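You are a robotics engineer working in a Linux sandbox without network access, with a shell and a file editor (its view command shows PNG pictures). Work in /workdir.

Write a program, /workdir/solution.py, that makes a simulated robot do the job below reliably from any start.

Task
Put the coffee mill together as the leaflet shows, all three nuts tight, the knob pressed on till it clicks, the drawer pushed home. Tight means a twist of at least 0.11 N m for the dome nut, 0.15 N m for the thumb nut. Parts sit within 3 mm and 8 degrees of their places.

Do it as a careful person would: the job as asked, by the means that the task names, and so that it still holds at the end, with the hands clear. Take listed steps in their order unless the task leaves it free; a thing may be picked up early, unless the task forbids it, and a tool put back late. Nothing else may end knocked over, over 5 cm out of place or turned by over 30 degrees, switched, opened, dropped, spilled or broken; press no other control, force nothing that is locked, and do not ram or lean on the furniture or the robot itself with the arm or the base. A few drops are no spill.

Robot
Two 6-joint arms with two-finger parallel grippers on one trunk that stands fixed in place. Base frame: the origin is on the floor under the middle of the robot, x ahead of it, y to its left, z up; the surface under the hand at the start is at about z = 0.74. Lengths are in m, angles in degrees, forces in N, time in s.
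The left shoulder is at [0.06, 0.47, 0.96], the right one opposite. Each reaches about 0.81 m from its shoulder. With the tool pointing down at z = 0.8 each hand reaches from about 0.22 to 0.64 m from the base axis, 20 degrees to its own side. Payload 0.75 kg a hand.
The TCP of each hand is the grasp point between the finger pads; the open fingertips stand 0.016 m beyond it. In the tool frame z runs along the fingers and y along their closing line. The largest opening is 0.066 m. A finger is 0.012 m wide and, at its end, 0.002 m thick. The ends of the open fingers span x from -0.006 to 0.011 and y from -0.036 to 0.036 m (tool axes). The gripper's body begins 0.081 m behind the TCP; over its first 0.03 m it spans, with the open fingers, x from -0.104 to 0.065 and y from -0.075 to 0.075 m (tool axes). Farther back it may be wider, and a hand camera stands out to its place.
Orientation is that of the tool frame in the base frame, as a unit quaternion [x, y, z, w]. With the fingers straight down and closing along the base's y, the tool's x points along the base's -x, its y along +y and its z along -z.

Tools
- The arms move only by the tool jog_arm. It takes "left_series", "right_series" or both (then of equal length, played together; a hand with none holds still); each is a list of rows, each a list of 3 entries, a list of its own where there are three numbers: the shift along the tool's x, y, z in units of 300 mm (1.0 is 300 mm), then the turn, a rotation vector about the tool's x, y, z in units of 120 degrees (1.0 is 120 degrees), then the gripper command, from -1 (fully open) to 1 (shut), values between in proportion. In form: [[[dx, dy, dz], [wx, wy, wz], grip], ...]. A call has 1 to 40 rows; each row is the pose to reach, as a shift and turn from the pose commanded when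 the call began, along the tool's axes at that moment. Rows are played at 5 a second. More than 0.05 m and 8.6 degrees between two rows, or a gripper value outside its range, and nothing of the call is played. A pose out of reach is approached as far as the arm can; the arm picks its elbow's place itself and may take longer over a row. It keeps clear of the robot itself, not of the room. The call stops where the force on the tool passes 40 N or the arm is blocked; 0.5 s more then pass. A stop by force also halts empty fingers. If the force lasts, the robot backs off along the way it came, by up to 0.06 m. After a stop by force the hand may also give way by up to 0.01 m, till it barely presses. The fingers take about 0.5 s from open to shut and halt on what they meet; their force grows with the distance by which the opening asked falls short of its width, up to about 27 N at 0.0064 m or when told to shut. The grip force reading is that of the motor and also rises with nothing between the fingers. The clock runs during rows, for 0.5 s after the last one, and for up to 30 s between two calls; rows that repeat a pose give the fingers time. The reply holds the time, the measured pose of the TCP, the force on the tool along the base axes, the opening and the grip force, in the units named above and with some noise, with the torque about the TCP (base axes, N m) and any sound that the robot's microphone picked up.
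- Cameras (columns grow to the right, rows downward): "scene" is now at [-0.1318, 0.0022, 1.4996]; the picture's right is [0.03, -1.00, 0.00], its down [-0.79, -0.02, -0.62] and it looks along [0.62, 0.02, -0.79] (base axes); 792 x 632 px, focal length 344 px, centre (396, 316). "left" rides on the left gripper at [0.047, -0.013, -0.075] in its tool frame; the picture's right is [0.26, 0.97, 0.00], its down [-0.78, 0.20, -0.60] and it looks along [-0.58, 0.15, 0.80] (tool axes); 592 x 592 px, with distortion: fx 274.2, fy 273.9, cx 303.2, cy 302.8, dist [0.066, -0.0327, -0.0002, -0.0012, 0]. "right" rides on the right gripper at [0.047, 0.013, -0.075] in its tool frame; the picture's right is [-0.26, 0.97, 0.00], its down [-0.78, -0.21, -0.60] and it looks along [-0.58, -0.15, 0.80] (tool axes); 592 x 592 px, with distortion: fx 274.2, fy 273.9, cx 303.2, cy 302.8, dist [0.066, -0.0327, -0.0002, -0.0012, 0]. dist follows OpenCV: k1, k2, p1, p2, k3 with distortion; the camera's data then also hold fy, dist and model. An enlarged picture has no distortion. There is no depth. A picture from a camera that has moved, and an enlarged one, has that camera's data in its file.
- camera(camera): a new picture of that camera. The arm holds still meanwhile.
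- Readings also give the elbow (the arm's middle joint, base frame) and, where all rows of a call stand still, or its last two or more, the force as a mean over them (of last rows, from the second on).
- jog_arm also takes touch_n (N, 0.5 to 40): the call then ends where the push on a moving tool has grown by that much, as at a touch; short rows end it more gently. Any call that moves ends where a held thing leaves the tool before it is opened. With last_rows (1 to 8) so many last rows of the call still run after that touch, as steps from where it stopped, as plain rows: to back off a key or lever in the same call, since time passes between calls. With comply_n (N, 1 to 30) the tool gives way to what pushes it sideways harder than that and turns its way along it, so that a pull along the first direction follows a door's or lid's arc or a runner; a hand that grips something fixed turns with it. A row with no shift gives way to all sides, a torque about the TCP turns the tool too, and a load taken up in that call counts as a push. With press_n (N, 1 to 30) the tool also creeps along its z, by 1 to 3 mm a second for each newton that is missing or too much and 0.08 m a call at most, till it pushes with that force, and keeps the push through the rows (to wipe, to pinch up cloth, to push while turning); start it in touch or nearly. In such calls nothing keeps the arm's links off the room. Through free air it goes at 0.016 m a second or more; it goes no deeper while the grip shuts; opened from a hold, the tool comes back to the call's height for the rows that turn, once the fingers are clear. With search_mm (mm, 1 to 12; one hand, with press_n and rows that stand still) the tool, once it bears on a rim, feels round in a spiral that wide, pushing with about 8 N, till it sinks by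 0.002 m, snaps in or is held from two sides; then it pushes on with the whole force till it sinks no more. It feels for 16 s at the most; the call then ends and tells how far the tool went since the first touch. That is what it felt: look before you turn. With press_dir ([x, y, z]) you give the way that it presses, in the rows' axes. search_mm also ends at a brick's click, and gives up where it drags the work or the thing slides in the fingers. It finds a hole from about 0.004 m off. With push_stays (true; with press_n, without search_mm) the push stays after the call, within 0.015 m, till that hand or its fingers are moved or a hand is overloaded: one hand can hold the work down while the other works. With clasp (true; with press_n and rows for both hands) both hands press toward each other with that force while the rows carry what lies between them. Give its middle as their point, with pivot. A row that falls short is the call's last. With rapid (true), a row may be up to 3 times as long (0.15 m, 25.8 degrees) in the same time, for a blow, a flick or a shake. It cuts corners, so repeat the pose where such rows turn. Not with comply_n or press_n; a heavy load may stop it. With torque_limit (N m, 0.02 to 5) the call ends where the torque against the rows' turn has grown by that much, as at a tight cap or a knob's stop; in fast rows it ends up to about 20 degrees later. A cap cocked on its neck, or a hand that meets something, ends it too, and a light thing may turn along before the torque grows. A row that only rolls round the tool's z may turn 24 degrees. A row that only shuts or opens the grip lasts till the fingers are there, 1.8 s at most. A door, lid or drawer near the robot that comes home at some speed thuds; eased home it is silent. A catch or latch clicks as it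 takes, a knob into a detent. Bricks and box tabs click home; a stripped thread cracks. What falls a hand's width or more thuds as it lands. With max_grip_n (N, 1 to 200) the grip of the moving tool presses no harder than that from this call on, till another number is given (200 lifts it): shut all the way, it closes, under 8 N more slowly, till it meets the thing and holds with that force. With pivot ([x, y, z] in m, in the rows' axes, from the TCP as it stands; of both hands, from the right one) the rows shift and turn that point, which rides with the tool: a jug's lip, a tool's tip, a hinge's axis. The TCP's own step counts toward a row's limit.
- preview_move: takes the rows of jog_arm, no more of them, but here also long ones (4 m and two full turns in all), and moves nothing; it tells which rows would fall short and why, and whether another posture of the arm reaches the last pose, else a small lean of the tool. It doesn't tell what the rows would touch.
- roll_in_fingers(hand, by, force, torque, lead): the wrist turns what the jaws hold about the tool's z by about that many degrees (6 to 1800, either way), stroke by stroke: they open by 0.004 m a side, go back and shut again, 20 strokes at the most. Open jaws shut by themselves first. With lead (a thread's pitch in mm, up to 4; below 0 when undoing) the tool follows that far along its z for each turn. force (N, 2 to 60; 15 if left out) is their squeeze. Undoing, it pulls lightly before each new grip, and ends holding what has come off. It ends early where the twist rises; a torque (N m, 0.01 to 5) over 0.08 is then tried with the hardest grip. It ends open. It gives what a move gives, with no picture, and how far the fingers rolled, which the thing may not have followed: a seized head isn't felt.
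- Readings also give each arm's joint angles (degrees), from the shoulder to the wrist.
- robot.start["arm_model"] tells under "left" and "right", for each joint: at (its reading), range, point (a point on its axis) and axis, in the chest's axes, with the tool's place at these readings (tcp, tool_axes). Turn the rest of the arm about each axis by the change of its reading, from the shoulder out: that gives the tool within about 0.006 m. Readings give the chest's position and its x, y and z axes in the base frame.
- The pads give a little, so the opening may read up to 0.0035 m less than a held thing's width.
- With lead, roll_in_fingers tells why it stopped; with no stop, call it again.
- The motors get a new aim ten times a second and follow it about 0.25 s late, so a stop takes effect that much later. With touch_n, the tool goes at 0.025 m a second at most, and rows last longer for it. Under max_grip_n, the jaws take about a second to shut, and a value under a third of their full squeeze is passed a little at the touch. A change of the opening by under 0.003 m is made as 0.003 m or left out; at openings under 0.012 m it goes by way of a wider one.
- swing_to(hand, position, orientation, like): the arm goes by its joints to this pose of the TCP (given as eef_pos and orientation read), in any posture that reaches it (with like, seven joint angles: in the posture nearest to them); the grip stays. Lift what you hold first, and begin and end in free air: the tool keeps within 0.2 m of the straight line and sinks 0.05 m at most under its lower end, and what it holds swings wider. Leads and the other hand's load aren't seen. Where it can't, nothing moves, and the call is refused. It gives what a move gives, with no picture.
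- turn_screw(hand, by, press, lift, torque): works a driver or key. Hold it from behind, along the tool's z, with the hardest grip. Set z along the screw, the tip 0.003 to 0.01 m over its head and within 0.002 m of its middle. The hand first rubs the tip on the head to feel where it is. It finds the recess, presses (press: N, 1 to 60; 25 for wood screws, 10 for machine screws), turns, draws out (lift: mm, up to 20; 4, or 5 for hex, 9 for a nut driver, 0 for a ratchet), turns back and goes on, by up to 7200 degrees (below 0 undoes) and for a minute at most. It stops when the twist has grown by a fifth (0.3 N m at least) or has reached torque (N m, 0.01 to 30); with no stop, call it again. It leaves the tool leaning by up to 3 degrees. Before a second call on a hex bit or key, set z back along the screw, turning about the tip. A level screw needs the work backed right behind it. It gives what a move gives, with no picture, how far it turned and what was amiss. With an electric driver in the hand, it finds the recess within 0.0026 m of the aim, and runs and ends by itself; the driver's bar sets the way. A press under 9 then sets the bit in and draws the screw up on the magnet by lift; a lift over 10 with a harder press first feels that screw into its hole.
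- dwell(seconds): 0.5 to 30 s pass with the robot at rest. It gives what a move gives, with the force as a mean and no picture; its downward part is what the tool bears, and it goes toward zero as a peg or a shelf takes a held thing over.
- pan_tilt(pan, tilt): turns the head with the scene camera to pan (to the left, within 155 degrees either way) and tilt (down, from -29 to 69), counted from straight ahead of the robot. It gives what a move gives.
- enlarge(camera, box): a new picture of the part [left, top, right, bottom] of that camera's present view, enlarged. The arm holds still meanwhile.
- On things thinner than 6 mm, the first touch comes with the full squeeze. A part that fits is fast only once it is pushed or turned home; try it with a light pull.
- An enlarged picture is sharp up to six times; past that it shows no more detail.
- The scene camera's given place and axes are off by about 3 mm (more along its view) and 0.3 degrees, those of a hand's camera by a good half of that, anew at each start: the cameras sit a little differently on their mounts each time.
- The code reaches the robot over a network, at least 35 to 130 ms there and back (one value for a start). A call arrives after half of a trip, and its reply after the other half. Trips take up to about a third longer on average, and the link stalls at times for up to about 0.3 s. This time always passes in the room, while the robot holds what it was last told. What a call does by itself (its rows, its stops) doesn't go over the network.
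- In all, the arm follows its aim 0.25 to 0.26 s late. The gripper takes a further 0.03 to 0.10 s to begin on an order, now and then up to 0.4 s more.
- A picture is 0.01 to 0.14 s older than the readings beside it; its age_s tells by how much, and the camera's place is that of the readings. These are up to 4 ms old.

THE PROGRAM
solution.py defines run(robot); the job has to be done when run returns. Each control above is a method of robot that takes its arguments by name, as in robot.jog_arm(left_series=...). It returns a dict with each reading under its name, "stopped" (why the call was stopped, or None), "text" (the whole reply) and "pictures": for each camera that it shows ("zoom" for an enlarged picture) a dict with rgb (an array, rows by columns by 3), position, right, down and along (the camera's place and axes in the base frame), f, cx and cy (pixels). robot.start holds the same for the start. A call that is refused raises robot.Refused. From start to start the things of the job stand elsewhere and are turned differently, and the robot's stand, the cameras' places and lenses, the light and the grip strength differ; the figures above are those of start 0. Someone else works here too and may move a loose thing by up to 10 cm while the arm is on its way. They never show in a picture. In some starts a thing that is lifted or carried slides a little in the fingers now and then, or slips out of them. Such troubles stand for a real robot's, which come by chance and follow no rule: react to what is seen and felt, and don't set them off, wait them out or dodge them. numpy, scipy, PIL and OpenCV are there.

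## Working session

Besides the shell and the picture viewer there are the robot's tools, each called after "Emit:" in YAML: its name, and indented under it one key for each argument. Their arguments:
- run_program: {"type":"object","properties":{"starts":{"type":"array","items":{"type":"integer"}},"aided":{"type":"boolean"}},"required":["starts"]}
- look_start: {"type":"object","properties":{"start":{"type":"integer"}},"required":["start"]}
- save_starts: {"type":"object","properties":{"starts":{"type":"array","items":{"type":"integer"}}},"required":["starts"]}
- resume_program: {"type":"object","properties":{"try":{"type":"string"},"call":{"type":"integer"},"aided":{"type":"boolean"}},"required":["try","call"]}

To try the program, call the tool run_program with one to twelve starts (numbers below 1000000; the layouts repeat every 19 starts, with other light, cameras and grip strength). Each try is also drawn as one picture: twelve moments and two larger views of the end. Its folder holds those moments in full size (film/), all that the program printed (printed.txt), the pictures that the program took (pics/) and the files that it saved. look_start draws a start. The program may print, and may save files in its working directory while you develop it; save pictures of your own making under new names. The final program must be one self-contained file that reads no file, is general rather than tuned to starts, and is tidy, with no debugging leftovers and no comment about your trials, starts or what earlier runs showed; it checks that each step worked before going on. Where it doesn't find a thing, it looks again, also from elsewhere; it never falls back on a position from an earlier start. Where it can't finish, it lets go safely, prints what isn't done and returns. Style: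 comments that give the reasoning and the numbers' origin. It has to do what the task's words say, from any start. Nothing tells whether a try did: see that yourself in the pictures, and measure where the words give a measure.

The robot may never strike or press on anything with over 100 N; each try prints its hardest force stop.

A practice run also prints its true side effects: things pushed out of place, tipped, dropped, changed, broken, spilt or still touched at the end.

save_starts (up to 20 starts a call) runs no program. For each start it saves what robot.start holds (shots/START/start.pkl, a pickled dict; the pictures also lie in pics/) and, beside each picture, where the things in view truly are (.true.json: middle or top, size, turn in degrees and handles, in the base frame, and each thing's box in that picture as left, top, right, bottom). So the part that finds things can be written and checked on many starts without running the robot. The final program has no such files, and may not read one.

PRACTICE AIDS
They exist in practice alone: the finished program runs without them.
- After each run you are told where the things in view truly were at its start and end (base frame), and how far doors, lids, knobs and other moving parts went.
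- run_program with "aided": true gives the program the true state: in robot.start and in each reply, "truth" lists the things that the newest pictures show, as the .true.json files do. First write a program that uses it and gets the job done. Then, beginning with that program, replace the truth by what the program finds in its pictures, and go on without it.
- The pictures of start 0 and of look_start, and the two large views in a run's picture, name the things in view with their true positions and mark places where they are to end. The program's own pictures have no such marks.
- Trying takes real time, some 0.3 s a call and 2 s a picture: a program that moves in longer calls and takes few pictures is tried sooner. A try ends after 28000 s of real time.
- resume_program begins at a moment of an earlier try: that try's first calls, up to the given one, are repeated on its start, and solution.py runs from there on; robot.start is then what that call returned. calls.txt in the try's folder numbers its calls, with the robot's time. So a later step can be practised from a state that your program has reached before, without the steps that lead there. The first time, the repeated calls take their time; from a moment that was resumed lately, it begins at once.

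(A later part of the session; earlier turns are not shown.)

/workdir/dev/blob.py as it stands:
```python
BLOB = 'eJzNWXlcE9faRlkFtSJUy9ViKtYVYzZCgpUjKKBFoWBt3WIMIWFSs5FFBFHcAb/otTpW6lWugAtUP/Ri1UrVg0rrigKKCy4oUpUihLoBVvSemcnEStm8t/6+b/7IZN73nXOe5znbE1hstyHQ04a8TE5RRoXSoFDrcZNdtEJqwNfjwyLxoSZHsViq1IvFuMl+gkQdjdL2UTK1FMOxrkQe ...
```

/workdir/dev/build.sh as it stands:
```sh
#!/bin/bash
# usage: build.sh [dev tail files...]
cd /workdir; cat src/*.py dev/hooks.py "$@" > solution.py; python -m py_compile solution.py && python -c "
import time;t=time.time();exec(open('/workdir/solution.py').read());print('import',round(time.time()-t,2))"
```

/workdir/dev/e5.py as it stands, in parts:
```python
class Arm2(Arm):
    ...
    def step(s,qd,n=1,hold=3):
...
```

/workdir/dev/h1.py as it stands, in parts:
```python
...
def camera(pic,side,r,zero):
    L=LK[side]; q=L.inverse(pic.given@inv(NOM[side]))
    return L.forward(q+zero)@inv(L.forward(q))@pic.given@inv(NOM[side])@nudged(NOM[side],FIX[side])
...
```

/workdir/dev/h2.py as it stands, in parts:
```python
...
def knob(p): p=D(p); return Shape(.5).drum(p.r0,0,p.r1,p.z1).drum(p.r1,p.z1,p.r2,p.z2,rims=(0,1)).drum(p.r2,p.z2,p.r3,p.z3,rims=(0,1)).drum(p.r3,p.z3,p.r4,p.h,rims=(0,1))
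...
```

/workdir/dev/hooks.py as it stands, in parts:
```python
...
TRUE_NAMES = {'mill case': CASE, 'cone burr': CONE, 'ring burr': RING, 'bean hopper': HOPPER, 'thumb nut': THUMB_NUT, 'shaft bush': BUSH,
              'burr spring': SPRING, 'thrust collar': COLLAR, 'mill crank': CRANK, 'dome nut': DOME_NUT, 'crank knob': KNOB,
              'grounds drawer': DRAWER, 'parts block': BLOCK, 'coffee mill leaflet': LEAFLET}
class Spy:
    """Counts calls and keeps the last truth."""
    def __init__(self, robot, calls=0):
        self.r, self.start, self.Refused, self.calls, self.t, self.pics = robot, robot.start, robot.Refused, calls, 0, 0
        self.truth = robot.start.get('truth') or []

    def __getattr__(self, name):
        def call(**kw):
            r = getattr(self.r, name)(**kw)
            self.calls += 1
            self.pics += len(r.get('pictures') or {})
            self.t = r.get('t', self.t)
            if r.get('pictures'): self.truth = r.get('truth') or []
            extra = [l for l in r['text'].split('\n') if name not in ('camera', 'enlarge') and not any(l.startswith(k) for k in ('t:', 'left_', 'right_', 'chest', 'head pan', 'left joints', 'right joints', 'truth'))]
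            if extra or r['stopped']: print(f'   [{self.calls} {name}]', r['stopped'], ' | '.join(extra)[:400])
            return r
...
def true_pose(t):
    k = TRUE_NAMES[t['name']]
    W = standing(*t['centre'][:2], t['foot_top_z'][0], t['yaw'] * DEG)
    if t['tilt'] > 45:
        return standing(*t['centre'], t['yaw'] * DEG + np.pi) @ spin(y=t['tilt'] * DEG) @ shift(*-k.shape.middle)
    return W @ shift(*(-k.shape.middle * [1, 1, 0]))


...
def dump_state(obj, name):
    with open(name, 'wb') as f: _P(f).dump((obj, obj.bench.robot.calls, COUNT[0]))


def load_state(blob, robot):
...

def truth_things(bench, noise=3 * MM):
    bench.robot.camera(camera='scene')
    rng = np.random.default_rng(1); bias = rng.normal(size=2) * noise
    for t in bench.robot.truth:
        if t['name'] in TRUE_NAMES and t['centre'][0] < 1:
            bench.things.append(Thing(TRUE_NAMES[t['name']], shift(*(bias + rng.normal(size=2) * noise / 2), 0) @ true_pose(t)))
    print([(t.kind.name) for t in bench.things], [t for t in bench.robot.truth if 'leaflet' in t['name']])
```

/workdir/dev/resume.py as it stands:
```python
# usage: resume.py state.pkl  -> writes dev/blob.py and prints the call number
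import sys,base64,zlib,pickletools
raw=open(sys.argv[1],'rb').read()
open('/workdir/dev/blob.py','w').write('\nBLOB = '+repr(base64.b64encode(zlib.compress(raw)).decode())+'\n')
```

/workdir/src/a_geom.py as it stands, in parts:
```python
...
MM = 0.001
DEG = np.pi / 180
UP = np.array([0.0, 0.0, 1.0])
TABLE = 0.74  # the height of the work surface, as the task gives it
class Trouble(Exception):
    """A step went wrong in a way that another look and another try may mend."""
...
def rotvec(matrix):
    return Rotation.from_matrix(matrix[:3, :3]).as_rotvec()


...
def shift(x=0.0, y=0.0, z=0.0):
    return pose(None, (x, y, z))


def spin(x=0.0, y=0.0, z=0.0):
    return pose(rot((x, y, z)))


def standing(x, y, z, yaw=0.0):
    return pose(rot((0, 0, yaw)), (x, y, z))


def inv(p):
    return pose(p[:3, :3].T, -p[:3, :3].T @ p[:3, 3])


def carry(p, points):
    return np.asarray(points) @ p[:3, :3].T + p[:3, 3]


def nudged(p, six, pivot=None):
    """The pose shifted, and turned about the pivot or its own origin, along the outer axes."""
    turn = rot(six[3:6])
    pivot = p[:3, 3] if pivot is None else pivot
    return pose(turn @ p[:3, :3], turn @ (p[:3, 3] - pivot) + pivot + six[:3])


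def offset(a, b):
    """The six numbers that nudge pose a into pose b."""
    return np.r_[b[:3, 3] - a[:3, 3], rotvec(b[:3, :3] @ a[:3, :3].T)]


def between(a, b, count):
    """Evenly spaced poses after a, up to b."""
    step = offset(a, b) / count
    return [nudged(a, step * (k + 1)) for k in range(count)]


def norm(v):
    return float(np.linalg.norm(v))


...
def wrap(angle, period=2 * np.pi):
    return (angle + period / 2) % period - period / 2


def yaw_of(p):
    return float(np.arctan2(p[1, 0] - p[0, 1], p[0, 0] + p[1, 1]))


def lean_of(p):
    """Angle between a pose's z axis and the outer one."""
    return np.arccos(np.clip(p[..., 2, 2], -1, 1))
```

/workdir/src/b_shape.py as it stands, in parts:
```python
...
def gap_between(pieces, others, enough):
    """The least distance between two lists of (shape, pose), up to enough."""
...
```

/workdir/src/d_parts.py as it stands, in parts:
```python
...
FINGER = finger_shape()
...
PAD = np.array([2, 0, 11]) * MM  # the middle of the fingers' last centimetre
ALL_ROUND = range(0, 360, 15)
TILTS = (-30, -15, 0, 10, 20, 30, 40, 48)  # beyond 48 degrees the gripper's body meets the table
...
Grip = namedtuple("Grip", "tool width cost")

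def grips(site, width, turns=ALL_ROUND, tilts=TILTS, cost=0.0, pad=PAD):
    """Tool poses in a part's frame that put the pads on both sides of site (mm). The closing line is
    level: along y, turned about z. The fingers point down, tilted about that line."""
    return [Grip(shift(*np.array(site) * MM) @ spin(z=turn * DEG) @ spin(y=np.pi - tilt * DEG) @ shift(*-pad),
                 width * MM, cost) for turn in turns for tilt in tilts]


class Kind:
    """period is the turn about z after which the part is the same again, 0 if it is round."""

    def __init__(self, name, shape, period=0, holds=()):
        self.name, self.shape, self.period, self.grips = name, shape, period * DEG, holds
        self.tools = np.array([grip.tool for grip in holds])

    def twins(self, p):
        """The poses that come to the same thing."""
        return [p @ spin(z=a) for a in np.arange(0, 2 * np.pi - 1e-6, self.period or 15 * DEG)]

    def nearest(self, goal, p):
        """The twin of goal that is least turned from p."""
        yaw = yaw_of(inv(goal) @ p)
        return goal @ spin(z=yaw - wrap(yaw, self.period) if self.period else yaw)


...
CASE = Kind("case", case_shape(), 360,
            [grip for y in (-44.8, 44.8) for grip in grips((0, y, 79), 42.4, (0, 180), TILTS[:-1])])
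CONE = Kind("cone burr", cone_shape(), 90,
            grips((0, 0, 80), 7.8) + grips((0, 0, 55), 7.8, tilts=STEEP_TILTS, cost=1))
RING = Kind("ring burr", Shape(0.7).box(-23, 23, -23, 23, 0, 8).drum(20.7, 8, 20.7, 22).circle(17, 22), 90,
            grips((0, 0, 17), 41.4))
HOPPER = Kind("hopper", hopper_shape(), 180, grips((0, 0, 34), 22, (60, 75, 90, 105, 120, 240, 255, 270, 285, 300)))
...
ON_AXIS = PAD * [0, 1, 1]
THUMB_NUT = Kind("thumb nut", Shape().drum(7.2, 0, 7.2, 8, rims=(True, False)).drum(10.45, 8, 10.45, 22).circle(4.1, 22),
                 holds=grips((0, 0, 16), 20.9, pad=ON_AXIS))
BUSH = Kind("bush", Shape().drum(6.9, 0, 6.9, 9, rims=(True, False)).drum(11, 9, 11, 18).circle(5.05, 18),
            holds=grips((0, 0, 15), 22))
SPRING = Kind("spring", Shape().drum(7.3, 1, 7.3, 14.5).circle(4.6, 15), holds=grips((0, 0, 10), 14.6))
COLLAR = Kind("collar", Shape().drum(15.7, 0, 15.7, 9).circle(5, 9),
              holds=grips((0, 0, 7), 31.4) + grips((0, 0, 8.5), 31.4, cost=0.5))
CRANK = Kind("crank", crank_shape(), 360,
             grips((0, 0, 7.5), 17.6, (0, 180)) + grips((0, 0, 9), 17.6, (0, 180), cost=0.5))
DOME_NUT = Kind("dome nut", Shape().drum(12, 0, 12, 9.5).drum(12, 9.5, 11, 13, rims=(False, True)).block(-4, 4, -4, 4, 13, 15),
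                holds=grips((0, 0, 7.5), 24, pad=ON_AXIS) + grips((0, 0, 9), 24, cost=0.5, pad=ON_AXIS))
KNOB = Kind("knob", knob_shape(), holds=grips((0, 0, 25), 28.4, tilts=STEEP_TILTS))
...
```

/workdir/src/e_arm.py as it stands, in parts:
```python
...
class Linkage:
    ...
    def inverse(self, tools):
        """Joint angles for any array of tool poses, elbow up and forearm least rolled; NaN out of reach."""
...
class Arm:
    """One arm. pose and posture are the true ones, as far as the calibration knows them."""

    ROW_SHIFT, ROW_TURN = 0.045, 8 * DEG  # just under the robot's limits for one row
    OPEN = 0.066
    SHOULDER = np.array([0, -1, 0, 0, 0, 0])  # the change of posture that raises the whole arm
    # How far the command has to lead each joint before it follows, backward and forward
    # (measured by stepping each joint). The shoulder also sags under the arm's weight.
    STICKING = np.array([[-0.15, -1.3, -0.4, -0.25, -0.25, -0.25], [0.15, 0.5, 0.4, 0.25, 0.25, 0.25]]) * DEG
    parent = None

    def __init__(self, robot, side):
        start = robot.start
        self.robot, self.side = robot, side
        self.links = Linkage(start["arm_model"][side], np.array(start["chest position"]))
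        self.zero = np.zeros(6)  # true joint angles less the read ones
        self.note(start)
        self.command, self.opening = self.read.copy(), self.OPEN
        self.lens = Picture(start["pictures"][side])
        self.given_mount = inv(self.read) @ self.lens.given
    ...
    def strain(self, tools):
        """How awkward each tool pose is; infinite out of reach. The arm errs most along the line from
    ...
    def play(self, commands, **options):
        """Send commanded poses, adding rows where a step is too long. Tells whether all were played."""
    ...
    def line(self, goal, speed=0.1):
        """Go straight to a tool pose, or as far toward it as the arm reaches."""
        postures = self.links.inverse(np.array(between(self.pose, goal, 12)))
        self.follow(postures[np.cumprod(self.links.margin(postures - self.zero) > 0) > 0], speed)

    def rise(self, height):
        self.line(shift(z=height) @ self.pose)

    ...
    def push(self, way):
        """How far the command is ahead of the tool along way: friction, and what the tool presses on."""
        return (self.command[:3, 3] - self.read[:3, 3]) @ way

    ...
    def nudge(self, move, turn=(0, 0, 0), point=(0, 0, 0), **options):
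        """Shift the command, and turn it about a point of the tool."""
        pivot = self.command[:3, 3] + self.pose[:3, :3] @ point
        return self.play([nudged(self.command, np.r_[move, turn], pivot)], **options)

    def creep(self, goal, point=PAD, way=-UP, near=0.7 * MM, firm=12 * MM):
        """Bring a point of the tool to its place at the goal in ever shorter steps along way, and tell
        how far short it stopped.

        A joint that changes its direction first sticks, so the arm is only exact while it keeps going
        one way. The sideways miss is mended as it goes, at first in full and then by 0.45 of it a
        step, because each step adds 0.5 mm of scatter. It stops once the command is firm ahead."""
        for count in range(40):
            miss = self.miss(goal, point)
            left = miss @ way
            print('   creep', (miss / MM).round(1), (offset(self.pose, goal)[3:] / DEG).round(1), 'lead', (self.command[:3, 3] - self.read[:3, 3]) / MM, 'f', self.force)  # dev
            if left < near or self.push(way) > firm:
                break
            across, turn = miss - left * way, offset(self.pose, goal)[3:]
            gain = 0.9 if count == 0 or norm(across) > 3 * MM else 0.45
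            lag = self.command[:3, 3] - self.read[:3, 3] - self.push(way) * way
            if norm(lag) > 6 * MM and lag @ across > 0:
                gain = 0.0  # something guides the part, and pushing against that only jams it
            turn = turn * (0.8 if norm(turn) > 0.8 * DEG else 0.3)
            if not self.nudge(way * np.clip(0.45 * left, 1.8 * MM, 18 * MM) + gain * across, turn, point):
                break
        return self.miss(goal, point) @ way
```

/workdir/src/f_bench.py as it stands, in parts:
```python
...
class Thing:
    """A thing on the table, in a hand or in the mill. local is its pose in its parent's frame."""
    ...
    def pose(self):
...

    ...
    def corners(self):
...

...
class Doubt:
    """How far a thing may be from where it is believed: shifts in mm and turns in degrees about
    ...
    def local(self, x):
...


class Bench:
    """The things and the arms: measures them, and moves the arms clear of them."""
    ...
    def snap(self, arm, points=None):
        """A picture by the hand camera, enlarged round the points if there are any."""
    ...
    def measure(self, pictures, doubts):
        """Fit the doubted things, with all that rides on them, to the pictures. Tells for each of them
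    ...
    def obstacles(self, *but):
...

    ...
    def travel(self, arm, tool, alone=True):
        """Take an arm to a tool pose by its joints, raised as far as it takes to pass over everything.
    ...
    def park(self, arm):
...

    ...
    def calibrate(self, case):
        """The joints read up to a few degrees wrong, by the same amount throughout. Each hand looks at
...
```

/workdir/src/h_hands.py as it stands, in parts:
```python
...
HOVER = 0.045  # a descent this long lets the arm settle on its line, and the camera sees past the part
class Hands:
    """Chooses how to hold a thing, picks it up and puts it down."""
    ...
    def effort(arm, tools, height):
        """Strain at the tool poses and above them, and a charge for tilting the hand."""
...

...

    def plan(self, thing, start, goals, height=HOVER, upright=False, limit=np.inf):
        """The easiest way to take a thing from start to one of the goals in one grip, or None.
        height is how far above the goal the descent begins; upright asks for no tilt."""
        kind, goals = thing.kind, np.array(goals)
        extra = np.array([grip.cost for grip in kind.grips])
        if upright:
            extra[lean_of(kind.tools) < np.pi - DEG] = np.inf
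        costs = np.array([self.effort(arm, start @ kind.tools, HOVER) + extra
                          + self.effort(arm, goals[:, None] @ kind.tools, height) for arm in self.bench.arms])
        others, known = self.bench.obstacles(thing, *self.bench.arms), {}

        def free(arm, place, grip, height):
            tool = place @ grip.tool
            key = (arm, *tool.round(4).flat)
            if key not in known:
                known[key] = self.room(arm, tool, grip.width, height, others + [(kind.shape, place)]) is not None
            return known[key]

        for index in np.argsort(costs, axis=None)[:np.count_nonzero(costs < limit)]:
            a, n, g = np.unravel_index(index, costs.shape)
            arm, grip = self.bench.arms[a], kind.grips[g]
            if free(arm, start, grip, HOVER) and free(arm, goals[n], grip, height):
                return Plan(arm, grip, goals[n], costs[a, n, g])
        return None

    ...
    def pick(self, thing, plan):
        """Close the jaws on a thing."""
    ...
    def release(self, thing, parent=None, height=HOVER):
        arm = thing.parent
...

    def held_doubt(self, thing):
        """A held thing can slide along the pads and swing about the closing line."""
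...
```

```bash
cd /workdir
cat > dev/x2.py <<'EOF'


def run(robot):
    robot = Spy(robot)
    hands = load_state(BLOB, robot); bench = hands.bench; case = bench.things[0]
    tc = lambda: [(t['centre'], t['yaw'], t['tilt'], t['foot_top_z']) for t in robot.truth if 'case' in t['name']]
    for goal in (standing(0.35, 0.04, TABLE, -20 * DEG), standing(0.42, 0.02, TABLE, 40 * DEG)):
        plan = hands.plan(case, case.pose, [goal]); arm = plan.arm
        print(arm.side, plan.cost)
        hands.pick(case, plan)
        for g in between(arm.pose, plan.goal @ inv(case.local), 3):
            arm.line(g, 0.06); print('lag', offset(arm.pose, g)[:3] / MM, offset(arm.pose, g)[3:] / DEG, arm.force, arm.torque, arm.gap)
            bench.measure([bench.snap(arm)], [Doubt(case, 2, 3, PAD)]); print('case', case.pose[:3, 3] / MM, rotvec(case.pose) / DEG, tc())
        arm.command = arm.read.copy(); arm.play([arm.command])
        hands.release(case)
        bench.measure([bench.snap(arm)], [Doubt(case, 4, 3, case.pose[:3, 3] + [0, 0, .08])]); print('case', case.pose[:3, 3] / MM, rotvec(case.pose) / DEG, tc())
    bench.park(arm)
EOF
dev/build.sh dev/blob.py dev/x2.py
```

```text
import 1.03
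```

Emit:
resume_program:
  try: "016_start0"
  call: 16
  aided: true

```text
start 0: the program ran to its end; ended at 100 s after 39 calls; force stops 0; side effects: none; picture: runs/018_start0/film.png
truly, at the start (base frame, m): mill case middle [0.414, 0.022, 0.786], turned -87.0 degrees; cone burr middle [0.498, 0.165, 0.796], turned 35.0 degrees; ring burr middle [0.309, 0.328, 0.751], turned 58.0 degrees; bean hopper middle [0.627, -0.275, 0.759], turned -20.0 degrees; shaft bush middle [0.598, 0.236, 0.749], turned 125.0 degrees; burr spring middle [0.45, 0.328, 0.748], turned -17.0 degrees; thrust collar middle [0.415, -0.384, 0.744], turned -62.0 degrees; mill crank middle [0.352, -0.258, 0.752], turned -51.0 degrees; grounds drawer middle [0.344, 0.219, 0.76], turned -8.0 degrees; thumb nut middle [0.413, 0.407, 0.751], turned 20.0 degrees; dome nut middle [0.357, -0.137, 0.748], turned 158.0 degrees; crank knob middle [0.459, -0.146, 0.753], turned -41.0 degrees; parts block middle [0.5, 0.39, 0.752], turned -90.0 degrees
truly, at the end (base frame, m): mill case middle [0.393, 0.011, 0.786], turned 29.0 degrees; cone burr middle [0.498, 0.165, 0.796], turned 35.0 degrees; ring burr middle [0.309, 0.328, 0.751], turned 58.0 degrees; bean hopper middle [0.627, -0.275, 0.759], turned -20.0 degrees; shaft bush middle [0.598, 0.236, 0.749], turned 125.0 degrees; burr spring middle [0.45, 0.328, 0.748], turned -17.0 degrees; thrust collar middle [0.415, -0.384, 0.744], turned -62.0 degrees; mill crank middle [0.352, -0.258, 0.752], turned -51.0 degrees; grounds drawer middle [0.344, 0.219, 0.76], turned -8.0 degrees; thumb nut middle [0.413, 0.407, 0.751], turned 20.0 degrees; thumb nut middle [0.526, -0.028, 0.751], turned 21.0 degrees;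 dome nut middle [0.357, -0.137, 0.748], turned 158.0 degrees; crank knob middle [0.459, -0.146, 0.753], turned -41.0 degrees; parts block middle [0.5, 0.39, 0.752], turned -90.0 degrees
3 0.2 7.2] | case:0.95(273)
case [408.7  24.7 741.1] [  0.6  -0.2 -74.9] [([0.403, 0.026, 0.786], -75.0, 0, [0.74, 0.833])]
lag [-7.  -2.1  0.6] [-0.2  0.6  3.9] [ 17.6 -20.4   5.9] [ 0.5  0.1 -1.1] 0.0459
 fit 9 call 29 t 62.4: case [ 0.1 -0.8 -0.8] [-0.2 0.4 4.9] | case:0.96(339)
case [392.6  31.1 741.1] [  0.7  -0.1 -58.2] [([0.387, 0.032, 0.786], -59.0, 0, [0.74, 0.833])]
lag [-6.1 -1.6  0.4] [-0.3  1.2  3.9] [ 17.8 -21.2   5.4] [ 0.8  0.1 -1.1] 0.0467
 fit 10 call 31 t 66.3: case [-0.1 -0.3 -0.2] [-0.2 0.2 1.6] | case:0.98(340)
case [367.8  34.5 741.3] [  0.8  -0.3 -37.6] [([0.363, 0.036, 0.786], -38.0, 0, [0.74, 0.833])]
 fit 11 call 35 t 70.3: case [-2.8 1.9 -0.9] [-0.8 0.6 -1.3] | case:0.93(399)
case [364.1  35.5 740.4] [ -0.    0.  -38.9] [([0.359, 0.037, 0.786], -39.0, 0, [0.74, 0.833])]
left 0.7194848337284973
 fit 12 call 37 t 73.0: case [1.1 0.3 0. ] [ 0.3 -0.2 0. ] | case:0.96(381)
   creep [ 10.6  -0.7 -51.2] [ 0.9 -0.9 -4.2] lead [  9.1  -0.1 -11. ] f [ 3.8 -4.5  5. ]
   creep [ 11.2  -2.1 -31.6] [ 0.1 -0.4 -0.9] lead [ 9.7 -1.6 -9.5] f [ 3.6 -3.9  4.9]
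   creep [ 10.6  -2.1 -17.4] [-0.1 -0.  -0.1] lead [ 9.1 -1.8 -9.5] f [ 2.7 -3.9  5.2]
   creep [10.9 -2.1 -8.6] [-0.1 -0.  -0.1] lead [ 9.4 -1.8 -8.5] f [ 4.  -4.6  4.9]
   creep [11.  -1.8 -3.7] [-0.3 -0.1 -0. ] lead [ 9.5 -1.5 -7.5] f [ 1.9 -1.5  5. ]
   creep [10.9 -1.5 -2.9] [-0.1 -0.  -0. ] lead [ 9.4 -1.1 -8.5] f [ 3.6 -3.1  5.8]
   creep [11.3 -2.1 -0.2] [-0.3 -0.1 -0. ] lead [ 9.8 -1.7 -7.6] f [0.9 0.3 4.4]
pick case left miss [10.  -5.5 -0.2] [-0.2  0.3 -0. ]
gap 0.0424 0.0424
lag [16.  -1.5 -0.4] [-0.1 -1.4 -0.6] [-7.5  7.7  3. ] [ 0.5  0.1 -0.9] 0.0443
 fit 13 call 46 t 84.2: case [-1.1 -1.6 0.5] [ 0.3 -0.2 6.9] | case:0.89(233)
case [362.3  21.6 740.6] [ -0.2   1.2 -18.8] [([0.359, 0.023, 0.786], -20.0, 0, [0.74, 0.833])]
lag [18.1  2.6 -0.8] [ 0.2 -1.6 -0.5] [-15.3  13.3   1. ] [ 0.1  0.2 -0.8] 0.0454
 fit 14 call 48 t 88.0: case [-1.1 -0.4 0.1] [ 0.2 -1.8 4.1] | case:0.99(252)
case [380.7   8.9 740.8] [-0.3 -0.4  3.3] [([0.375, 0.012, 0.786], 3.0, 0, [0.74, 0.833])]
lag [19.1  4.3 -1.3] [ 0.4 -1.5 -0.5] [-14.8  12.6  -1.1] [ 0.  -0.1 -0.8] 0.0459
 fit 15 call 50 t 91.9: case [ 0.1 -0.1 0.3] [0.3 0.2 0.9] | case:0.97(256)
case [397.9   7.9 741. ] [-0.2 -0.3 28.7] [([0.392, 0.011, 0.786], 28.0, 0, [0.74, 0.833])]
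 fit 16 call 54 t 96.0: case [ 0.5 -1.3 0. ] [0.2 0.3 0.1] | case:0.96(379)
case [398.3   7.9 740.6] [ 0.1 -0.  29.2] [([0.393, 0.011, 0.786], 29.0, 0, [0.74, 0.833])]
```

```bash
cd /workdir; grep -v creep runs/018_start0/printed.txt
```

```text
left 0.3397290561764255
 fit 7 call 19 t 48.8: case [1.2 0.7 0.7] [-0.1 -0.3 -0.1] | case:0.98(385)
pick case left miss [ 0.4 -0.7 -0.4] [ 0.2  0.1 -0.1]
gap 0.0424 0.0424
lag [-3.7 -0.4 -0.1] [-0.3  0.7  3. ] [ 15.9 -20.4   4.8] [ 0.6 -0.1 -0.8] 0.044
 fit 8 call 27 t 58.5: case [ 0.8 -0.7 0. ] [0.3 0.2 7.2] | case:0.95(273)
case [408.7  24.7 741.1] [  0.6  -0.2 -74.9] [([0.403, 0.026, 0.786], -75.0, 0, [0.74, 0.833])]
lag [-7.  -2.1  0.6] [-0.2  0.6  3.9] [ 17.6 -20.4   5.9] [ 0.5  0.1 -1.1] 0.0459
 fit 9 call 29 t 62.4: case [ 0.1 -0.8 -0.8] [-0.2 0.4 4.9] | case:0.96(339)
case [392.6  31.1 741.1] [  0.7  -0.1 -58.2] [([0.387, 0.032, 0.786], -59.0, 0, [0.74, 0.833])]
lag [-6.1 -1.6  0.4] [-0.3  1.2  3.9] [ 17.8 -21.2   5.4] [ 0.8  0.1 -1.1] 0.0467
 fit 10 call 31 t 66.3: case [-0.1 -0.3 -0.2] [-0.2 0.2 1.6] | case:0.98(340)
case [367.8  34.5 741.3] [  0.8  -0.3 -37.6] [([0.363, 0.036, 0.786], -38.0, 0, [0.74, 0.833])]
 fit 11 call 35 t 70.3: case [-2.8 1.9 -0.9] [-0.8 0.6 -1.3] | case:0.93(399)
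case [364.1  35.5 740.4] [ -0.    0.  -38.9] [([0.359, 0.037, 0.786], -39.0, 0, [0.74, 0.833])]
left 0.7194848337284973
 fit 12 call 37 t 73.0: case [1.1 0.3 0. ] [ 0.3 -0.2 0. ] | case:0.96(381)
pick case left miss [10.  -5.5 -0.2] [-0.2  0.3 -0. ]
gap 0.0424 0.0424
lag [16.  -1.5 -0.4] [-0.1 -1.4 -0.6] [-7.5  7.7  3. ] [ 0.5  0.1 -0.9] 0.0443
 fit 13 call 46 t 84.2: case [-1.1 -1.6 0.5] [ 0.3 -0.2 6.9] | case:0.89(233)
case [362.3  21.6 740.6] [ -0.2   1.2 -18.8] [([0.359, 0.023, 0.786], -20.0, 0, [0.74, 0.833])]
lag [18.1  2.6 -0.8] [ 0.2 -1.6 -0.5] [-15.3  13.3   1. ] [ 0.1  0.2 -0.8] 0.0454
 fit 14 call 48 t 88.0: case [-1.1 -0.4 0.1] [ 0.2 -1.8 4.1] | case:0.99(252)
case [380.7   8.9 740.8] [-0.3 -0.4  3.3] [([0.375, 0.012, 0.786], 3.0, 0, [0.74, 0.833])]
lag [19.1  4.3 -1.3] [ 0.4 -1.5 -0.5] [-14.8  12.6  -1.1] [ 0.  -0.1 -0.8] 0.0459
 fit 15 call 50 t 91.9: case [ 0.1 -0.1 0.3] [0.3 0.2 0.9] | case:0.97(256)
case [397.9   7.9 741. ] [-0.2 -0.3 28.7] [([0.392, 0.011, 0.786], 28.0, 0, [0.74, 0.833])]
 fit 16 call 54 t 96.0: case [ 0.5 -1.3 0. ] [0.2 0.3 0.1] | case:0.96(379)
case [398.3   7.9 740.6] [ 0.1 -0.  29.2] [([0.393, 0.011, 0.786], 29.0, 0, [0.74, 0.833])]
```

```bash
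cd /workdir
python - <<'EOF'
s=open('src/e_arm.py').read()
a=s.index('    def creep(')
s=s[:a]+'''    def creep(self, goal, point=PAD, way=-UP, near=0.7 * MM, guided=False):
        """Bring a point of the tool to its place at the goal in ever shorter steps along way, and tell
        how far short it stopped.

        A joint that changes its direction first sticks, so the arm is only exact while it keeps going
        one way. The sideways miss is mended as it goes, at first in full and then by 0.45 of it a
        step, because each step adds 0.5 mm of scatter. Where something guides the part, pushing
        against that would only jam it."""
        for count in range(30):
            miss = self.miss(goal, point)
            left = miss @ way
            print('   creep', (miss / MM).round(1), (offset(self.pose, goal)[3:] / DEG).round(1), 'lead', (self.command[:3, 3] - self.read[:3, 3]) / MM, 'f', self.force)  # dev
            if left < near or self.push(way) > self.FIRM:
                break
            across, turn = miss - left * way, offset(self.pose, goal)[3:]
            gain = 0.2 if guided else 0.9 if count == 0 or norm(across) > 3 * MM else 0.45
            turn = turn * (0.8 if norm(turn) > 0.8 * DEG and not guided else 0.3)
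            if not self.nudge(way * np.clip(0.45 * left, 1.8 * MM, 18 * MM) + gain * across, turn, point):
                break
        return self.miss(goal, point) @ way
'''
s=s.replace('''    parent = None

    def __init__(self, robot, side):''','''    # In a free descent the command is up to 10 mm ahead; 3 mm more is a push of about 8 N.
    FIRM = 13 * MM
    parent = None

    def __init__(self, robot, side):''')
open('src/e_arm.py','w').write(s)
EOF
cat > src/i_job.py <<'EOF'


# ---------------------------------------------------------------- the job

SHAFT_TIP = 0.112  # above the cone burr's foot
LEAD_IN = 0.035  # how far above the first touch a part is measured and lined up

# Where a part sits on its parent, how far above that it first meets something (entry), and on how
# much of the last way down the fit is close (snug).
Seat = namedtuple("Seat", "parent local entry snug")


class Job:
    def __init__(self, robot):
        self.bench = Bench(robot)
        self.hands = Hands(self.bench)
        self.table = None

    def the(self, kind, number=0):
        return [thing for thing in self.bench.things if thing.kind is kind][number]

    # -------- the work spot

    def drawer_push(self, case):
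        """Tool poses that press the open fingertips on the drawer's front, each side of its knob. The hand
        leans away from the case."""
        return np.array([case @ grip.tool for grip in grips((0, -69.4, 22), 0, (90,), (30, 36, 42), pad=np.array([0, 0, 0.016]))])

    def spot_costs(self, spots):
        """How hard the job is with the case at each of the spots. The nuts need the hand upright, which
        the arms manage only close to the robot; the other parts should be in reach of both hands."""
        def least(arm, tools):
            return self.hands.effort(arm, spots[:, None] @ tools, LEAD_IN).min(1)

        arms, upright = self.bench.arms, np.array([grip.tool for grip in grips((0, 0, 0), 0, tilts=(0,))])
        costs = sum(np.min([least(arm, shift(x, 0, z) @ upright) for arm in arms], 0)
                    for x, z in ((-0.07, 0.11), (0.07, 0.11), (0, 0.185)))
        costs += np.min([least(arm, self.drawer_push(shift(y=-0.08))) + least(arm, self.drawer_push(np.eye(4)))
                         for arm in arms], 0) / 2
        return costs + sum(np.minimum(least(arm, shift(z=0.176) @ SPRING.tools), 3) for arm in arms)

    def on_table(self, points, margin):
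        return (np.c_[points[:, :2], np.ones(len(points))] @ self.table.T < -margin).all()

    def sweep(self, start, goal):
        """Poses of the case as it is slid, with some more for the 15 degrees that it lags in a turn."""
        lag = spin(z=np.clip(-offset(start, goal)[5], -15 * DEG, 15 * DEG))
        return [(CASE.shape, p @ turn) for p in between(start, goal, 6) for turn in (np.eye(4), lag)]

    def in_the_way(self, start, goal):
        case, sweep = self.the(CASE), self.sweep(start, goal)
        return [thing for thing in self.bench.placed if thing is not case and (
            gap_between([thing.piece], sweep[-2:-1], 0.04) < 0.04 or gap_between([thing.piece], sweep, 0.015) < 0.015)]

    def slide_plan(self, goal):
        """A grip with which one arm can slide the case all the way to goal, or None."""
        case = self.the(CASE)
        plan = self.hands.plan(case, case.pose, [goal], alone=True)
        if plan is not None:
            overshoot = spin(z=np.clip(offset(case.pose, goal)[5], -20 * DEG, 20 * DEG))
            tools = np.array([case.pose, *between(case.pose, goal, 8), goal @ overshoot]) @ plan.grip.tool
            postures = plan.arm.links.inverse(tools)
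            if np.isfinite(plan.arm.strain(tools)).all() and np.abs(np.diff(postures, axis=0)).max() < 90 * DEG:
                return plan
        return None

    def choose_spot(self):
        """Where to slide the case next, and how; None if it stands well enough."""
        here = self.the(CASE).pose
        spots = [standing(x, y, TABLE, yaw * DEG) for x in np.arange(0.3, 0.43, 0.02) for y in np.arange(-0.15, 0.151, 0.03)
                 for yaw in (-30, -15, 0, 15, 30, 150, 165, 180, 195, 210)]
        spots = np.array([spot for spot in spots if self.on_table(carry(spot, CASE.shape.corners), 0.005)])
        costs = self.spot_costs(spots)
        if self.spot_costs(here[None])[0] < costs.min() + 2:
            return None
        costs += [3 * norm(step[:3]) + 0.4 * norm(step[3:]) for step in (offset(here, spot) for spot in spots)]
        # Where no arm can do it in one go, the case goes part of the way first.
        for share in ([1] * 6, [1, 1, 1, 0, 0, 0.5], [1, 1, 1, 0, 0, 0], [0.5] * 6):
            choices = []
            for index in np.argsort(costs)[:40]:
                if choices and costs[index] > min(cost for cost, *_ in choices):
                    break
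                goal = nudged(here, offset(here, spots[index]) * share)
                plan = self.slide_plan(goal)
                if plan is not None and self.on_table(carry(goal, CASE.shape.corners), -0.01):
                    blockers = self.in_the_way(here, goal)
                    if all(thing.kind.grips for thing in blockers):
                        choices.append((costs[index] + 0.5 * len(blockers), plan, blockers))
            if choices:
                return min(choices, key=lambda choice: choice[0])[1:]
        raise Trouble("no arm can move the case within reach")

    def place_case(self):
        """Slide the case to where the arms reach it from above. It is too heavy to be lifted."""
        case = self.the(CASE)
        for _ in range(5):
            choice = self.choose_spot()
            if choice is None:
                return
            plan, blockers = choice
            print('slide', plan.arm.side, plan.goal[:3, 3] / MM, yaw_of(plan.goal) / DEG, [t.kind.name for t in blockers])  # dev
            for thing in blockers:
                self.set_aside(thing, self.sweep(case.pose, plan.goal))
            arm = plan.arm
            self.hands.pick(case, plan)
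            for _ in range(3):
                # The case turns less than the hand, so it is measured and the rest is made up.
                arm.line(level(plan.goal, case.pose) @ inv(case.local), 0.06)
                if self.bench.measure([self.bench.snap(arm)], [Doubt(case, 2, (1, 1, 8), PAD)])[case] < 0.5:
                    raise Trouble("the case slipped from the jaws")
                if abs(offset(case.pose, plan.goal)[5]) < 5 * DEG:
                    break
            arm.play([arm.read])
            self.hands.release(case)
            self.see_case(arm, 4, 2)
        raise Trouble("the case does not get within reach")

    def see_case(self, arm, shifts, turns):
        case = self.the(CASE)
        case.local = standing(*case.local[:2, 3], TABLE, yaw_of(case.local))
        doubt = Doubt(case, shifts, (0.6, 0.6, turns), carry(case.pose, [0, 0, 0.08]))
        if self.bench.measure([self.bench.snap(arm)], [doubt])[case] < 0.5:
            raise Trouble("the case is not where it was seen")

    # -------- moving parts about the table

    def free_spots(self, thing, keep_out):
        """Poses on free table for a thing, lying as it does now, the nearest to it and the mill first."""
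        rest = shift(*-thing.corners.mean(0)[:2]) @ thing.pose
        rest = shift(z=TABLE - carry(rest, thing.kind.shape.corners)[:, 2].min()) @ rest
        reach = np.linalg.norm(carry(rest, thing.kind.shape.corners)[:, :2], axis=1).max()
        ring = reach * np.array([(np.cos(a), np.sin(a), 0) for a in np.arange(8) * np.pi / 4])
        others = self.bench.obstacles(thing) + keep_out
        skin = np.vstack([carry(at, shape.skin)[:, :2] for shape, at in others])
        turning = thing.kind.period or lean_of(rest) > 30 * DEG
        ends = thing.pose[:2, 3], self.the(CASE).pose[:2, 3]
        places = product(np.arange(0.26, 0.6, 0.03), np.arange(-0.39, 0.4, 0.03))
        for x, y in sorted(places, key=lambda p: norm(p - ends[0]) + norm(p - ends[1]) + 2 * abs(p[0] - 0.33)):
            if self.on_table(ring + (x, y, 0), 0.025) and np.hypot(*(skin - (x, y)).T).min() > reach + 0.04:
                yield [standing(x, y, 0, yaw) @ rest for yaw in np.arange(0, 360, 15) * DEG], turning

    def set_down(self, thing, plan):
        arm, kind = plan.arm, thing.kind
        self.lift(thing, plan)
        self.bench.travel(arm, shift(z=HOVER) @ plan.goal @ inv(thing.local))
        self.see_held(thing)
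        goal = plan.goal
        print('down', arm.creep(shift(z=-4 * MM) @ goal @ inv(thing.local), thing.local[:3, 3]))  # dev
        self.hands.release(thing)
        thing.local = goal

    def set_aside(self, thing, keep_out):
        for goals, _ in self.free_spots(thing, keep_out):
            plan = self.hands.plan(thing, thing.pose, goals, limit=6)
            if plan is not None:
                return self.set_down(thing, plan)
        raise Trouble(f"there is no free spot for the {thing.kind.name}")

    def lift(self, thing, plan):
        self.hands.pick(thing, plan)
        plan.arm.rise(HOVER)

    def see_held(self, thing):
        arm = thing.parent
        if self.bench.measure([self.bench.snap(arm, thing.corners)], [self.hands.held_doubt(thing)])[thing] < 0.4:
            raise Trouble(f"the {thing.kind.name} has slipped in the fingers")

    def fetch(self, thing, goals, height, upright=False):
        """Lift a thing with a grip that suits one of the goals. If there is none, it is first set down
        where another grip or the other hand can take it."""
        plan = self.hands.plan(thing, thing.pose, goals, height, upright, limit=7)
        if plan is None:
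            self.set_down(thing, self.relay(thing, goals, height, upright))
            plan = self.hands.plan(thing, thing.pose, goals, height, upright)
        print('plan', thing.kind.name, plan.arm.side, round(plan.cost, 2), 'tilt', 180 - lean_of(plan.grip.tool) / DEG)  # dev
        self.lift(thing, plan)
        return plan

    def relay(self, thing, goals, height, upright):
        for limit in (3.5, 6, np.inf):
            for spots, turning in self.free_spots(thing, []):
                if self.hands.plan(thing, thing.pose, spots, limit=2 * limit) is None:
                    continue
                if turning:
                    spots = [spot for spot in spots[::2] if self.hands.plan(thing, spot, goals, height, upright, limit)]
                elif self.hands.plan(thing, spots[0], goals, height, upright, limit) is None:
                    continue
                plan = self.hands.plan(thing, thing.pose, spots, limit=2 * limit) if spots else None
                if plan is not None:
                    print('relay', thing.kind.name, plan.arm.side, plan.goal[:3, 3] / MM, plan.cost)  # dev
                    return plan
        raise Trouble(f"no hand can take the {thing.kind.name} to its place")

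    # -------- fitting parts

    def mill_doubts(self):
        case, cone = self.the(CASE), self.the(CONE)
        doubts = [Doubt(case, 2.5, (0.5, 0.5, 0.8), carry(case.pose, [0, 0, 0.09]))]
        if cone.parent is case:
            # The shaft has play in its bearing; it leans less once the bush holds it.
            lean = 0.5 if self.the(BUSH).parent is case else 1.5
            doubts.append(Doubt(cone, (0.1, 0.1, 0.3), (lean, lean, 5)))
        return doubts

    def line_up(self, thing, target):
        """Measure the held part and the mill in the same pictures, one of them enlarged round the target."""
        arm = thing.parent
        near = np.array(list(product((-0.015, 0.015), repeat=3))) + target
        pictures = [self.bench.snap(arm), self.bench.snap(arm, np.vstack([thing.corners, near]))]
        found = self.bench.measure(pictures, [self.hands.held_doubt(thing), *self.mill_doubts()])
        if found[self.the(CASE)] < 0.5:
            raise Trouble("the case is not where it was seen")
        if found[thing] < 0.4:
            raise Trouble(f"the {thing.kind.name} has slipped in the fingers")

    def lower(self, thing, goal, **options):
        goal = thing.kind.nearest(goal, thing.pose)
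        return thing.parent.creep(goal @ inv(thing.local), thing.local[:3, 3], **options)

    def bring(self, thing, seat, upright=False):
        """Fetch a part and lower it till it is about to meet its seat."""
        def goal(z):
            return seat.parent.pose @ seat.local @ shift(z=z)

        plan = self.fetch(thing, thing.kind.twins(goal(0)), seat.entry + LEAD_IN, upright)
        self.bench.travel(plan.arm, shift(z=seat.entry + LEAD_IN) @ plan.goal @ inv(thing.local))
        self.line_up(thing, goal(seat.entry)[:3, 3])
        if seat.entry > seat.snug:
            # First the bore goes over the shaft's tip, wherever that leans. The hopper's is 29 mm up.
            tip = carry(self.the(CONE).pose, [0, 0, SHAFT_TIP - (0.029 if thing.kind is HOPPER else 0)])
            self.lower(thing, pose(goal(0), tip), near=2 * MM)
            if thing.kind in (RING, HOPPER):
                self.lower(thing, goal(seat.snug + 0.02), near=6 * MM)
                self.line_up(thing, goal(seat.snug)[:3, 3])
        self.lower(thing, goal(seat.snug), near=1.5 * MM)
        return plan.arm

    def put_in(self, thing, seat):
        arm = self.bring(thing, seat)
        left = self.lower(thing, seat.parent.pose @ seat.local @ shift(z=-MM), guided=True) - MM
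        print('seated', thing.kind.name, left / MM)  # dev
        self.hands.release(thing, seat.parent, seat.entry + LEAD_IN)
        self.check(arm, thing, seat)

    def check(self, arm, thing, seat):
        thing.local = thing.kind.nearest(seat.local, thing.local)
        pictures = [self.bench.snap(arm), self.bench.snap(arm, thing.corners)]
        doubts = self.mill_doubts() + [Doubt(thing, (0.5, 0.5, 2), (1, 1, 2 if thing.kind.period else 0))] * (thing.kind is not CONE)
        self.bench.measure(pictures, doubts)
        print('check', thing.kind.name, offset(seat.local, thing.local)[:3] / MM, lean_of(thing.local) / DEG, [(t['centre'], t['yaw'], t['tilt'], t['foot_top_z']) for t in self.bench.robot.truth if TRUE_NAMES.get(t['name']) in (thing.kind, CASE)])  # dev

    def seats(self):
        case, cone, crank = self.the(CASE), self.the(CONE), self.the(CRANK)

        def seat(parent, x, z, entry, snug):
            return Seat(parent, shift(x * MM, 0, z * MM), entry * MM, snug * MM)

        return {CONE: seat(case, 0, 64, 8, 8), RING: seat(case, 0, 72, 104, 8), HOPPER: seat(case, 0, 80, 96, 13),
                BUSH: seat(case, 0, 109, 67, 9), SPRING: seat(cone, 0, 63, 49, 37), COLLAR: seat(cone, 0, 79, 33, 22),
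                CRANK: seat(cone, 0, 88, 24, 13), DOME_NUT: seat(cone, 0, 98, 14, 14), KNOB: seat(crank, 72, 10, 15, 15),
                THUMB_NUT: [seat(case, x, 83, 10, 10) for x in (-70, 70)]}


def level(goal, p):
    """The pose p slid over the table to the place and yaw of goal."""
    return nudged(p, np.r_[goal[:2, 3] - p[:2, 3], 0, 0, 0, wrap(yaw_of(goal) - yaw_of(p))])
EOF
python - <<'EOF'
s=open('src/h_hands.py').read()
s=s.replace('upright=False, limit=np.inf):','upright=False, limit=np.inf, alone=False):')
s=s.replace('others, known = self.bench.obstacles(thing, *self.bench.arms), {}','others, known = [] if alone else self.bench.obstacles(thing, *self.bench.arms), {}')
open('src/h_hands.py','w').write(s)
EOF
cat > dev/p1.py <<'EOF'
import sys,json,glob
exec(''.join(open(f).read() for f in sorted(glob.glob('/workdir/src/*.py')))+open('/workdir/dev/hooks.py').read())
class Fake:
    Refused=Exception
    def __init__(s,n): s.start=pickle.load(open(f'/workdir/shots/{n}/start.pkl','rb'))
def layout(n):
    job=Job(Fake(n)); T={}
    for f in glob.glob(f'/workdir/shots/{n}/pics/*.true.json'):
        for t in json.load(open(f))['things']:
            if t['name'] in TRUE_NAMES and t['centre'][0]<1: T[(t['name'],*t['centre'])]=t
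    job.bench.things=[Thing(TRUE_NAMES[t['name']],true_pose(t)) for t in T.values()]
    edge=.295 if n in (6,11) else .15 if n==4 else .245
    job.table=np.array([[-1,0,edge],[1,0,-.9],[0,1,-.7],[0,-1,-.6]])
    return job
if __name__=='__main__':
  for n in map(int,sys.argv[1:] or range(19)):
    job=layout(n); case=job.the(CASE); t0=time.time(); print(n,case.pose[:2,3]/MM,round(yaw_of(case.pose)/DEG),end=': ')
    for k in range(4):
        try: c=job.choose_spot()
        except Trouble as e: print(e,end=''); break
        if c is None: break
        plan,bl=c; print('->',plan.arm.side,round(plan.cost,1),plan.goal[:2,3]/MM,round(yaw_of(plan.goal)/DEG),[t.kind.name for t in bl],end=' ')
        for t in bl: job.bench.things.remove(t)
        case.local=plan.goal
    print('cost',job.spot_costs(case.pose[None]),round(time.time()-t0,1),'s')
EOF
python dev/p1.py
```

```text
0 [414.  22.] -87: -> left 0.6 [360.  60.] 15 ['drawer'] cost [2.4] 1.5 s
1 [374.  15.] 111: -> left 0.8 [360.  60.] 30 [] cost [2.4] 0.9 s
2 [476. 104.] 176: -> left 0.2 [380.  90.] 165 ['thumb nut'] cost [3.4] 1.9 s
3 [511.  61.] 36: -> left 1.0 [400. 120.] 0 ['ring burr'] cost [2.6] 1.4 s
4 [ 250. -143.] 85: cost [3.2] 0.7 s
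5 [498. 101.] 90: -> left 1.4 [400. 120.] 15 ['ring burr', 'knob'] cost [3.] 1.7 s
6 [449.  98.] -3: -> left 0.3 [400. 120.] 0 ['drawer'] cost [2.6] 0.4 s
7 [454. 121.] 82: -> left 1.0 [360.  90.] 30 ['ring burr', 'thumb nut'] cost [2.4] 1.7 s
8 [427.  36.] -2: -> left 0.4 [340.  60.] 0 [] cost [2.6] 1.0 s
9 [455.  68.] -176: -> left 0.7 [340. -60.] 180 ['spring', 'dome nut'] cost [2.6] 1.5 s
10 [485.  75.] -150: -> left 0.8 [360. -30.] 150 [] cost [2.6] 1.3 s
11 [517.  79.] 87: -> left 1.9 [400.  90.] 0 ['thumb nut'] cost [3.] 0.4 s
12 [499.  18.] 169: no arm can move the case within reachcost [inf] 3.4 s
13 [532.  61.] 110: no arm can move the case within reachcost [inf] 2.1 s
14 [457. 112.] -89: -> left 0.3 [420. 120.] 0 ['crank'] cost [3.1] 1.4 s
15 [404.  73.] 45: -> left 1.3 [360.  60.] 30 [] cost [2.4] 0.9 s
16 [463.   2.] -92: no arm can move the case within reachcost [inf] 3.7 s
17 [506.  84.] -92: -> left 0.6 [380. 120.] 0 ['crank', 'thumb nut'] cost [2.5] 1.1 s
18 [492.  92.] 155: -> left 0.4 [360.  90.] 150 ['thumb nut', 'thumb nut'] cost [3.1] 1.2 s
```

```bash
cd /workdir; python - <<'EOF'
s=open('src/d_parts.py').read()
a=s.index('def grips('); b=s.index('class Kind')
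s=s[:a]+'''def grips(site, width, turns=ALL_ROUND, tilts=TILTS, cost=0.0, pad=PAD):
    """Tool poses in a part's frame that put the pads on both sides of site (mm). The closing line is
    level: along y, turned about z. The fingers point down, tilted about that line. With the usual
    tilts the site is raised, so that the fingertips stay as high as they are when upright."""
    found = []
    for turn, tilt in product(turns, tilts):
        tool = spin(z=turn * DEG) @ spin(y=np.pi - tilt * DEG) @ shift(*-pad)
        dip = -carry(tool, FINGER.corners)[:, 2].min() - 5 * MM if tilts is TILTS else 0
        found.append(Grip(shift(*np.array(site) * MM + dip * UP) @ tool, width * MM, cost))
    return found


'''+s[b:]
s=s.replace('grips((0, y, 79), 42.4, (0, 180), TILTS[:-1])','grips((0, y, 79), 42.4, (0, 180))')
s=s.replace('holds=grips((0, 0, 7), 31.4) + grips((0, 0, 8.5), 31.4, cost=0.5))','holds=grips((0, 0, 7), 31.4))')
s=s.replace('''360,
             grips((0, 0, 7.5), 17.6, (0, 180)) + grips((0, 0, 9), 17.6, (0, 180), cost=0.5))''','360, grips((0, 0, 7), 17.6, (0, 180)))')
s=s.replace('grips((0, 0, 7.5), 24, pad=ON_AXIS) + grips((0, 0, 9), 24, cost=0.5, pad=ON_AXIS))','grips((0, 0, 7.5), 24, pad=ON_AXIS))')
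open('src/d_parts.py','w').write(s)
EOF
python dev/p1.py
```

```text
0 [414.  22.] -87: -> left 0.5 [360.  90.] 15 ['drawer'] cost [2.4] 1.3 s
1 [374.  15.] 111: -> left 0.8 [360.  60.] 30 [] cost [2.4] 1.0 s
2 [476. 104.] 176: -> left 0.2 [380.  90.] 165 ['thumb nut'] cost [3.5] 1.2 s
3 [511.  61.] 36: -> left 1.0 [400. 120.] 0 ['ring burr'] cost [2.7] 1.2 s
4 [ 250. -143.] 85: cost [3.2] 0.6 s
5 [498. 101.] 90: -> left 1.4 [400. 120.] 15 ['ring burr', 'knob'] cost [3.1] 1.7 s
6 [449.  98.] -3: -> left 0.3 [400. 120.] 0 ['drawer'] cost [2.7] 0.3 s
7 [454. 121.] 82: -> left 1.0 [360.  90.] 30 ['ring burr', 'thumb nut'] cost [2.4] 1.2 s
8 [427.  36.] -2: -> left 0.4 [340.  60.] 0 [] cost [2.6] 0.9 s
9 [455.  68.] -176: -> left 1.3 [340. -90.] 180 ['crank', 'dome nut'] cost [2.5] 1.5 s
10 [485.  75.] -150: -> left 0.8 [360. -30.] 150 [] cost [2.6] 1.0 s
11 [517.  79.] 87: -> left 1.7 [400.  90.] 0 ['thumb nut'] cost [3.] 0.3 s
12 [499.  18.] 169: -> left 1.4 [340. -60.] 180 ['knob'] cost [2.6] 1.1 s
13 [532.  61.] 110: -> left 1.8 [360.  60.] 30 ['drawer'] cost [2.4] 1.3 s
14 [457. 112.] -89: -> left 0.3 [420. 120.] 0 ['crank'] cost [3.1] 1.3 s
15 [404.  73.] 45: -> right 1.0 [360.  60.] 30 [] cost [2.4] 0.9 s
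16 [463.   2.] -92: -> left 0.9 [360.  90.] 0 [] cost [2.4] 0.9 s
17 [506.  84.] -92: -> left 0.6 [380. 120.] 0 ['crank', 'thumb nut'] cost [2.5] 1.3 s
18 [492.  92.] 155: -> left 0.2 [360.  90.] 150 ['thumb nut', 'thumb nut'] cost [3.1] 1.1 s
```

```bash
cd /workdir; python - <<'EOF'
s=open('dev/hooks.py').read()
s=s.replace("            if r.get('pictures'): self.truth = r.get('truth') or []","            if r.get('pictures'): self.truth = r.get('truth') or []; self.all += self.truth")
s=s.replace("        self.truth = robot.start.get('truth') or []","        self.truth = robot.start.get('truth') or []; self.all = list(self.truth)")
a=s.index('def truth_things')
s=s[:a]+'''def truth_things(bench, noise=2 * MM):
    rng = np.random.default_rng(1)
    for t in bench.robot.all:
        if t['name'] in TRUE_NAMES and t['centre'][0] < 1:
            k, W = TRUE_NAMES[t['name']], true_pose(t)
            if not any(o.kind is k and norm(o.pose[:3, 3] - W[:3, 3]) < .02 for o in bench.things):
                bench.things.append(Thing(k, shift(*(rng.normal(size=2) * noise), 0) @ W))
    print([(t.kind.name) for t in bench.things])


def checkpoint(job, name):
    dump_state(job, f'state_{name}.pkl'); print(f'=== {name} at call', job.bench.robot.calls, 't', job.bench.robot.t, 'cpu', round(time.process_time()))
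'''
open('dev/hooks.py','w').write(s)
EOF
cat > dev/x1.py <<'EOF'


def run(robot):
    robot = Spy(robot)
    job = Job(robot); bench = job.bench
    job.table = np.array([[-1, 0, .245], [1, 0, -.9], [0, 1, -.7], [0, -1, -.6]])
    for arm in bench.arms: bench.park(arm)
    robot.camera(camera='scene'); truth_things(bench)
    bench.calibrate(job.the(CASE)); truth_things(bench)
    checkpoint(job, 'calib')
    job.place_case()
    checkpoint(job, 'case')
    seats = job.seats()
    for kind in (CONE, RING, HOPPER):
        job.put_in(job.the(kind), seats[kind]); checkpoint(job, kind.name.split()[0])
EOF
dev/build.sh dev/x1.py
```

```text
import 0.64
```

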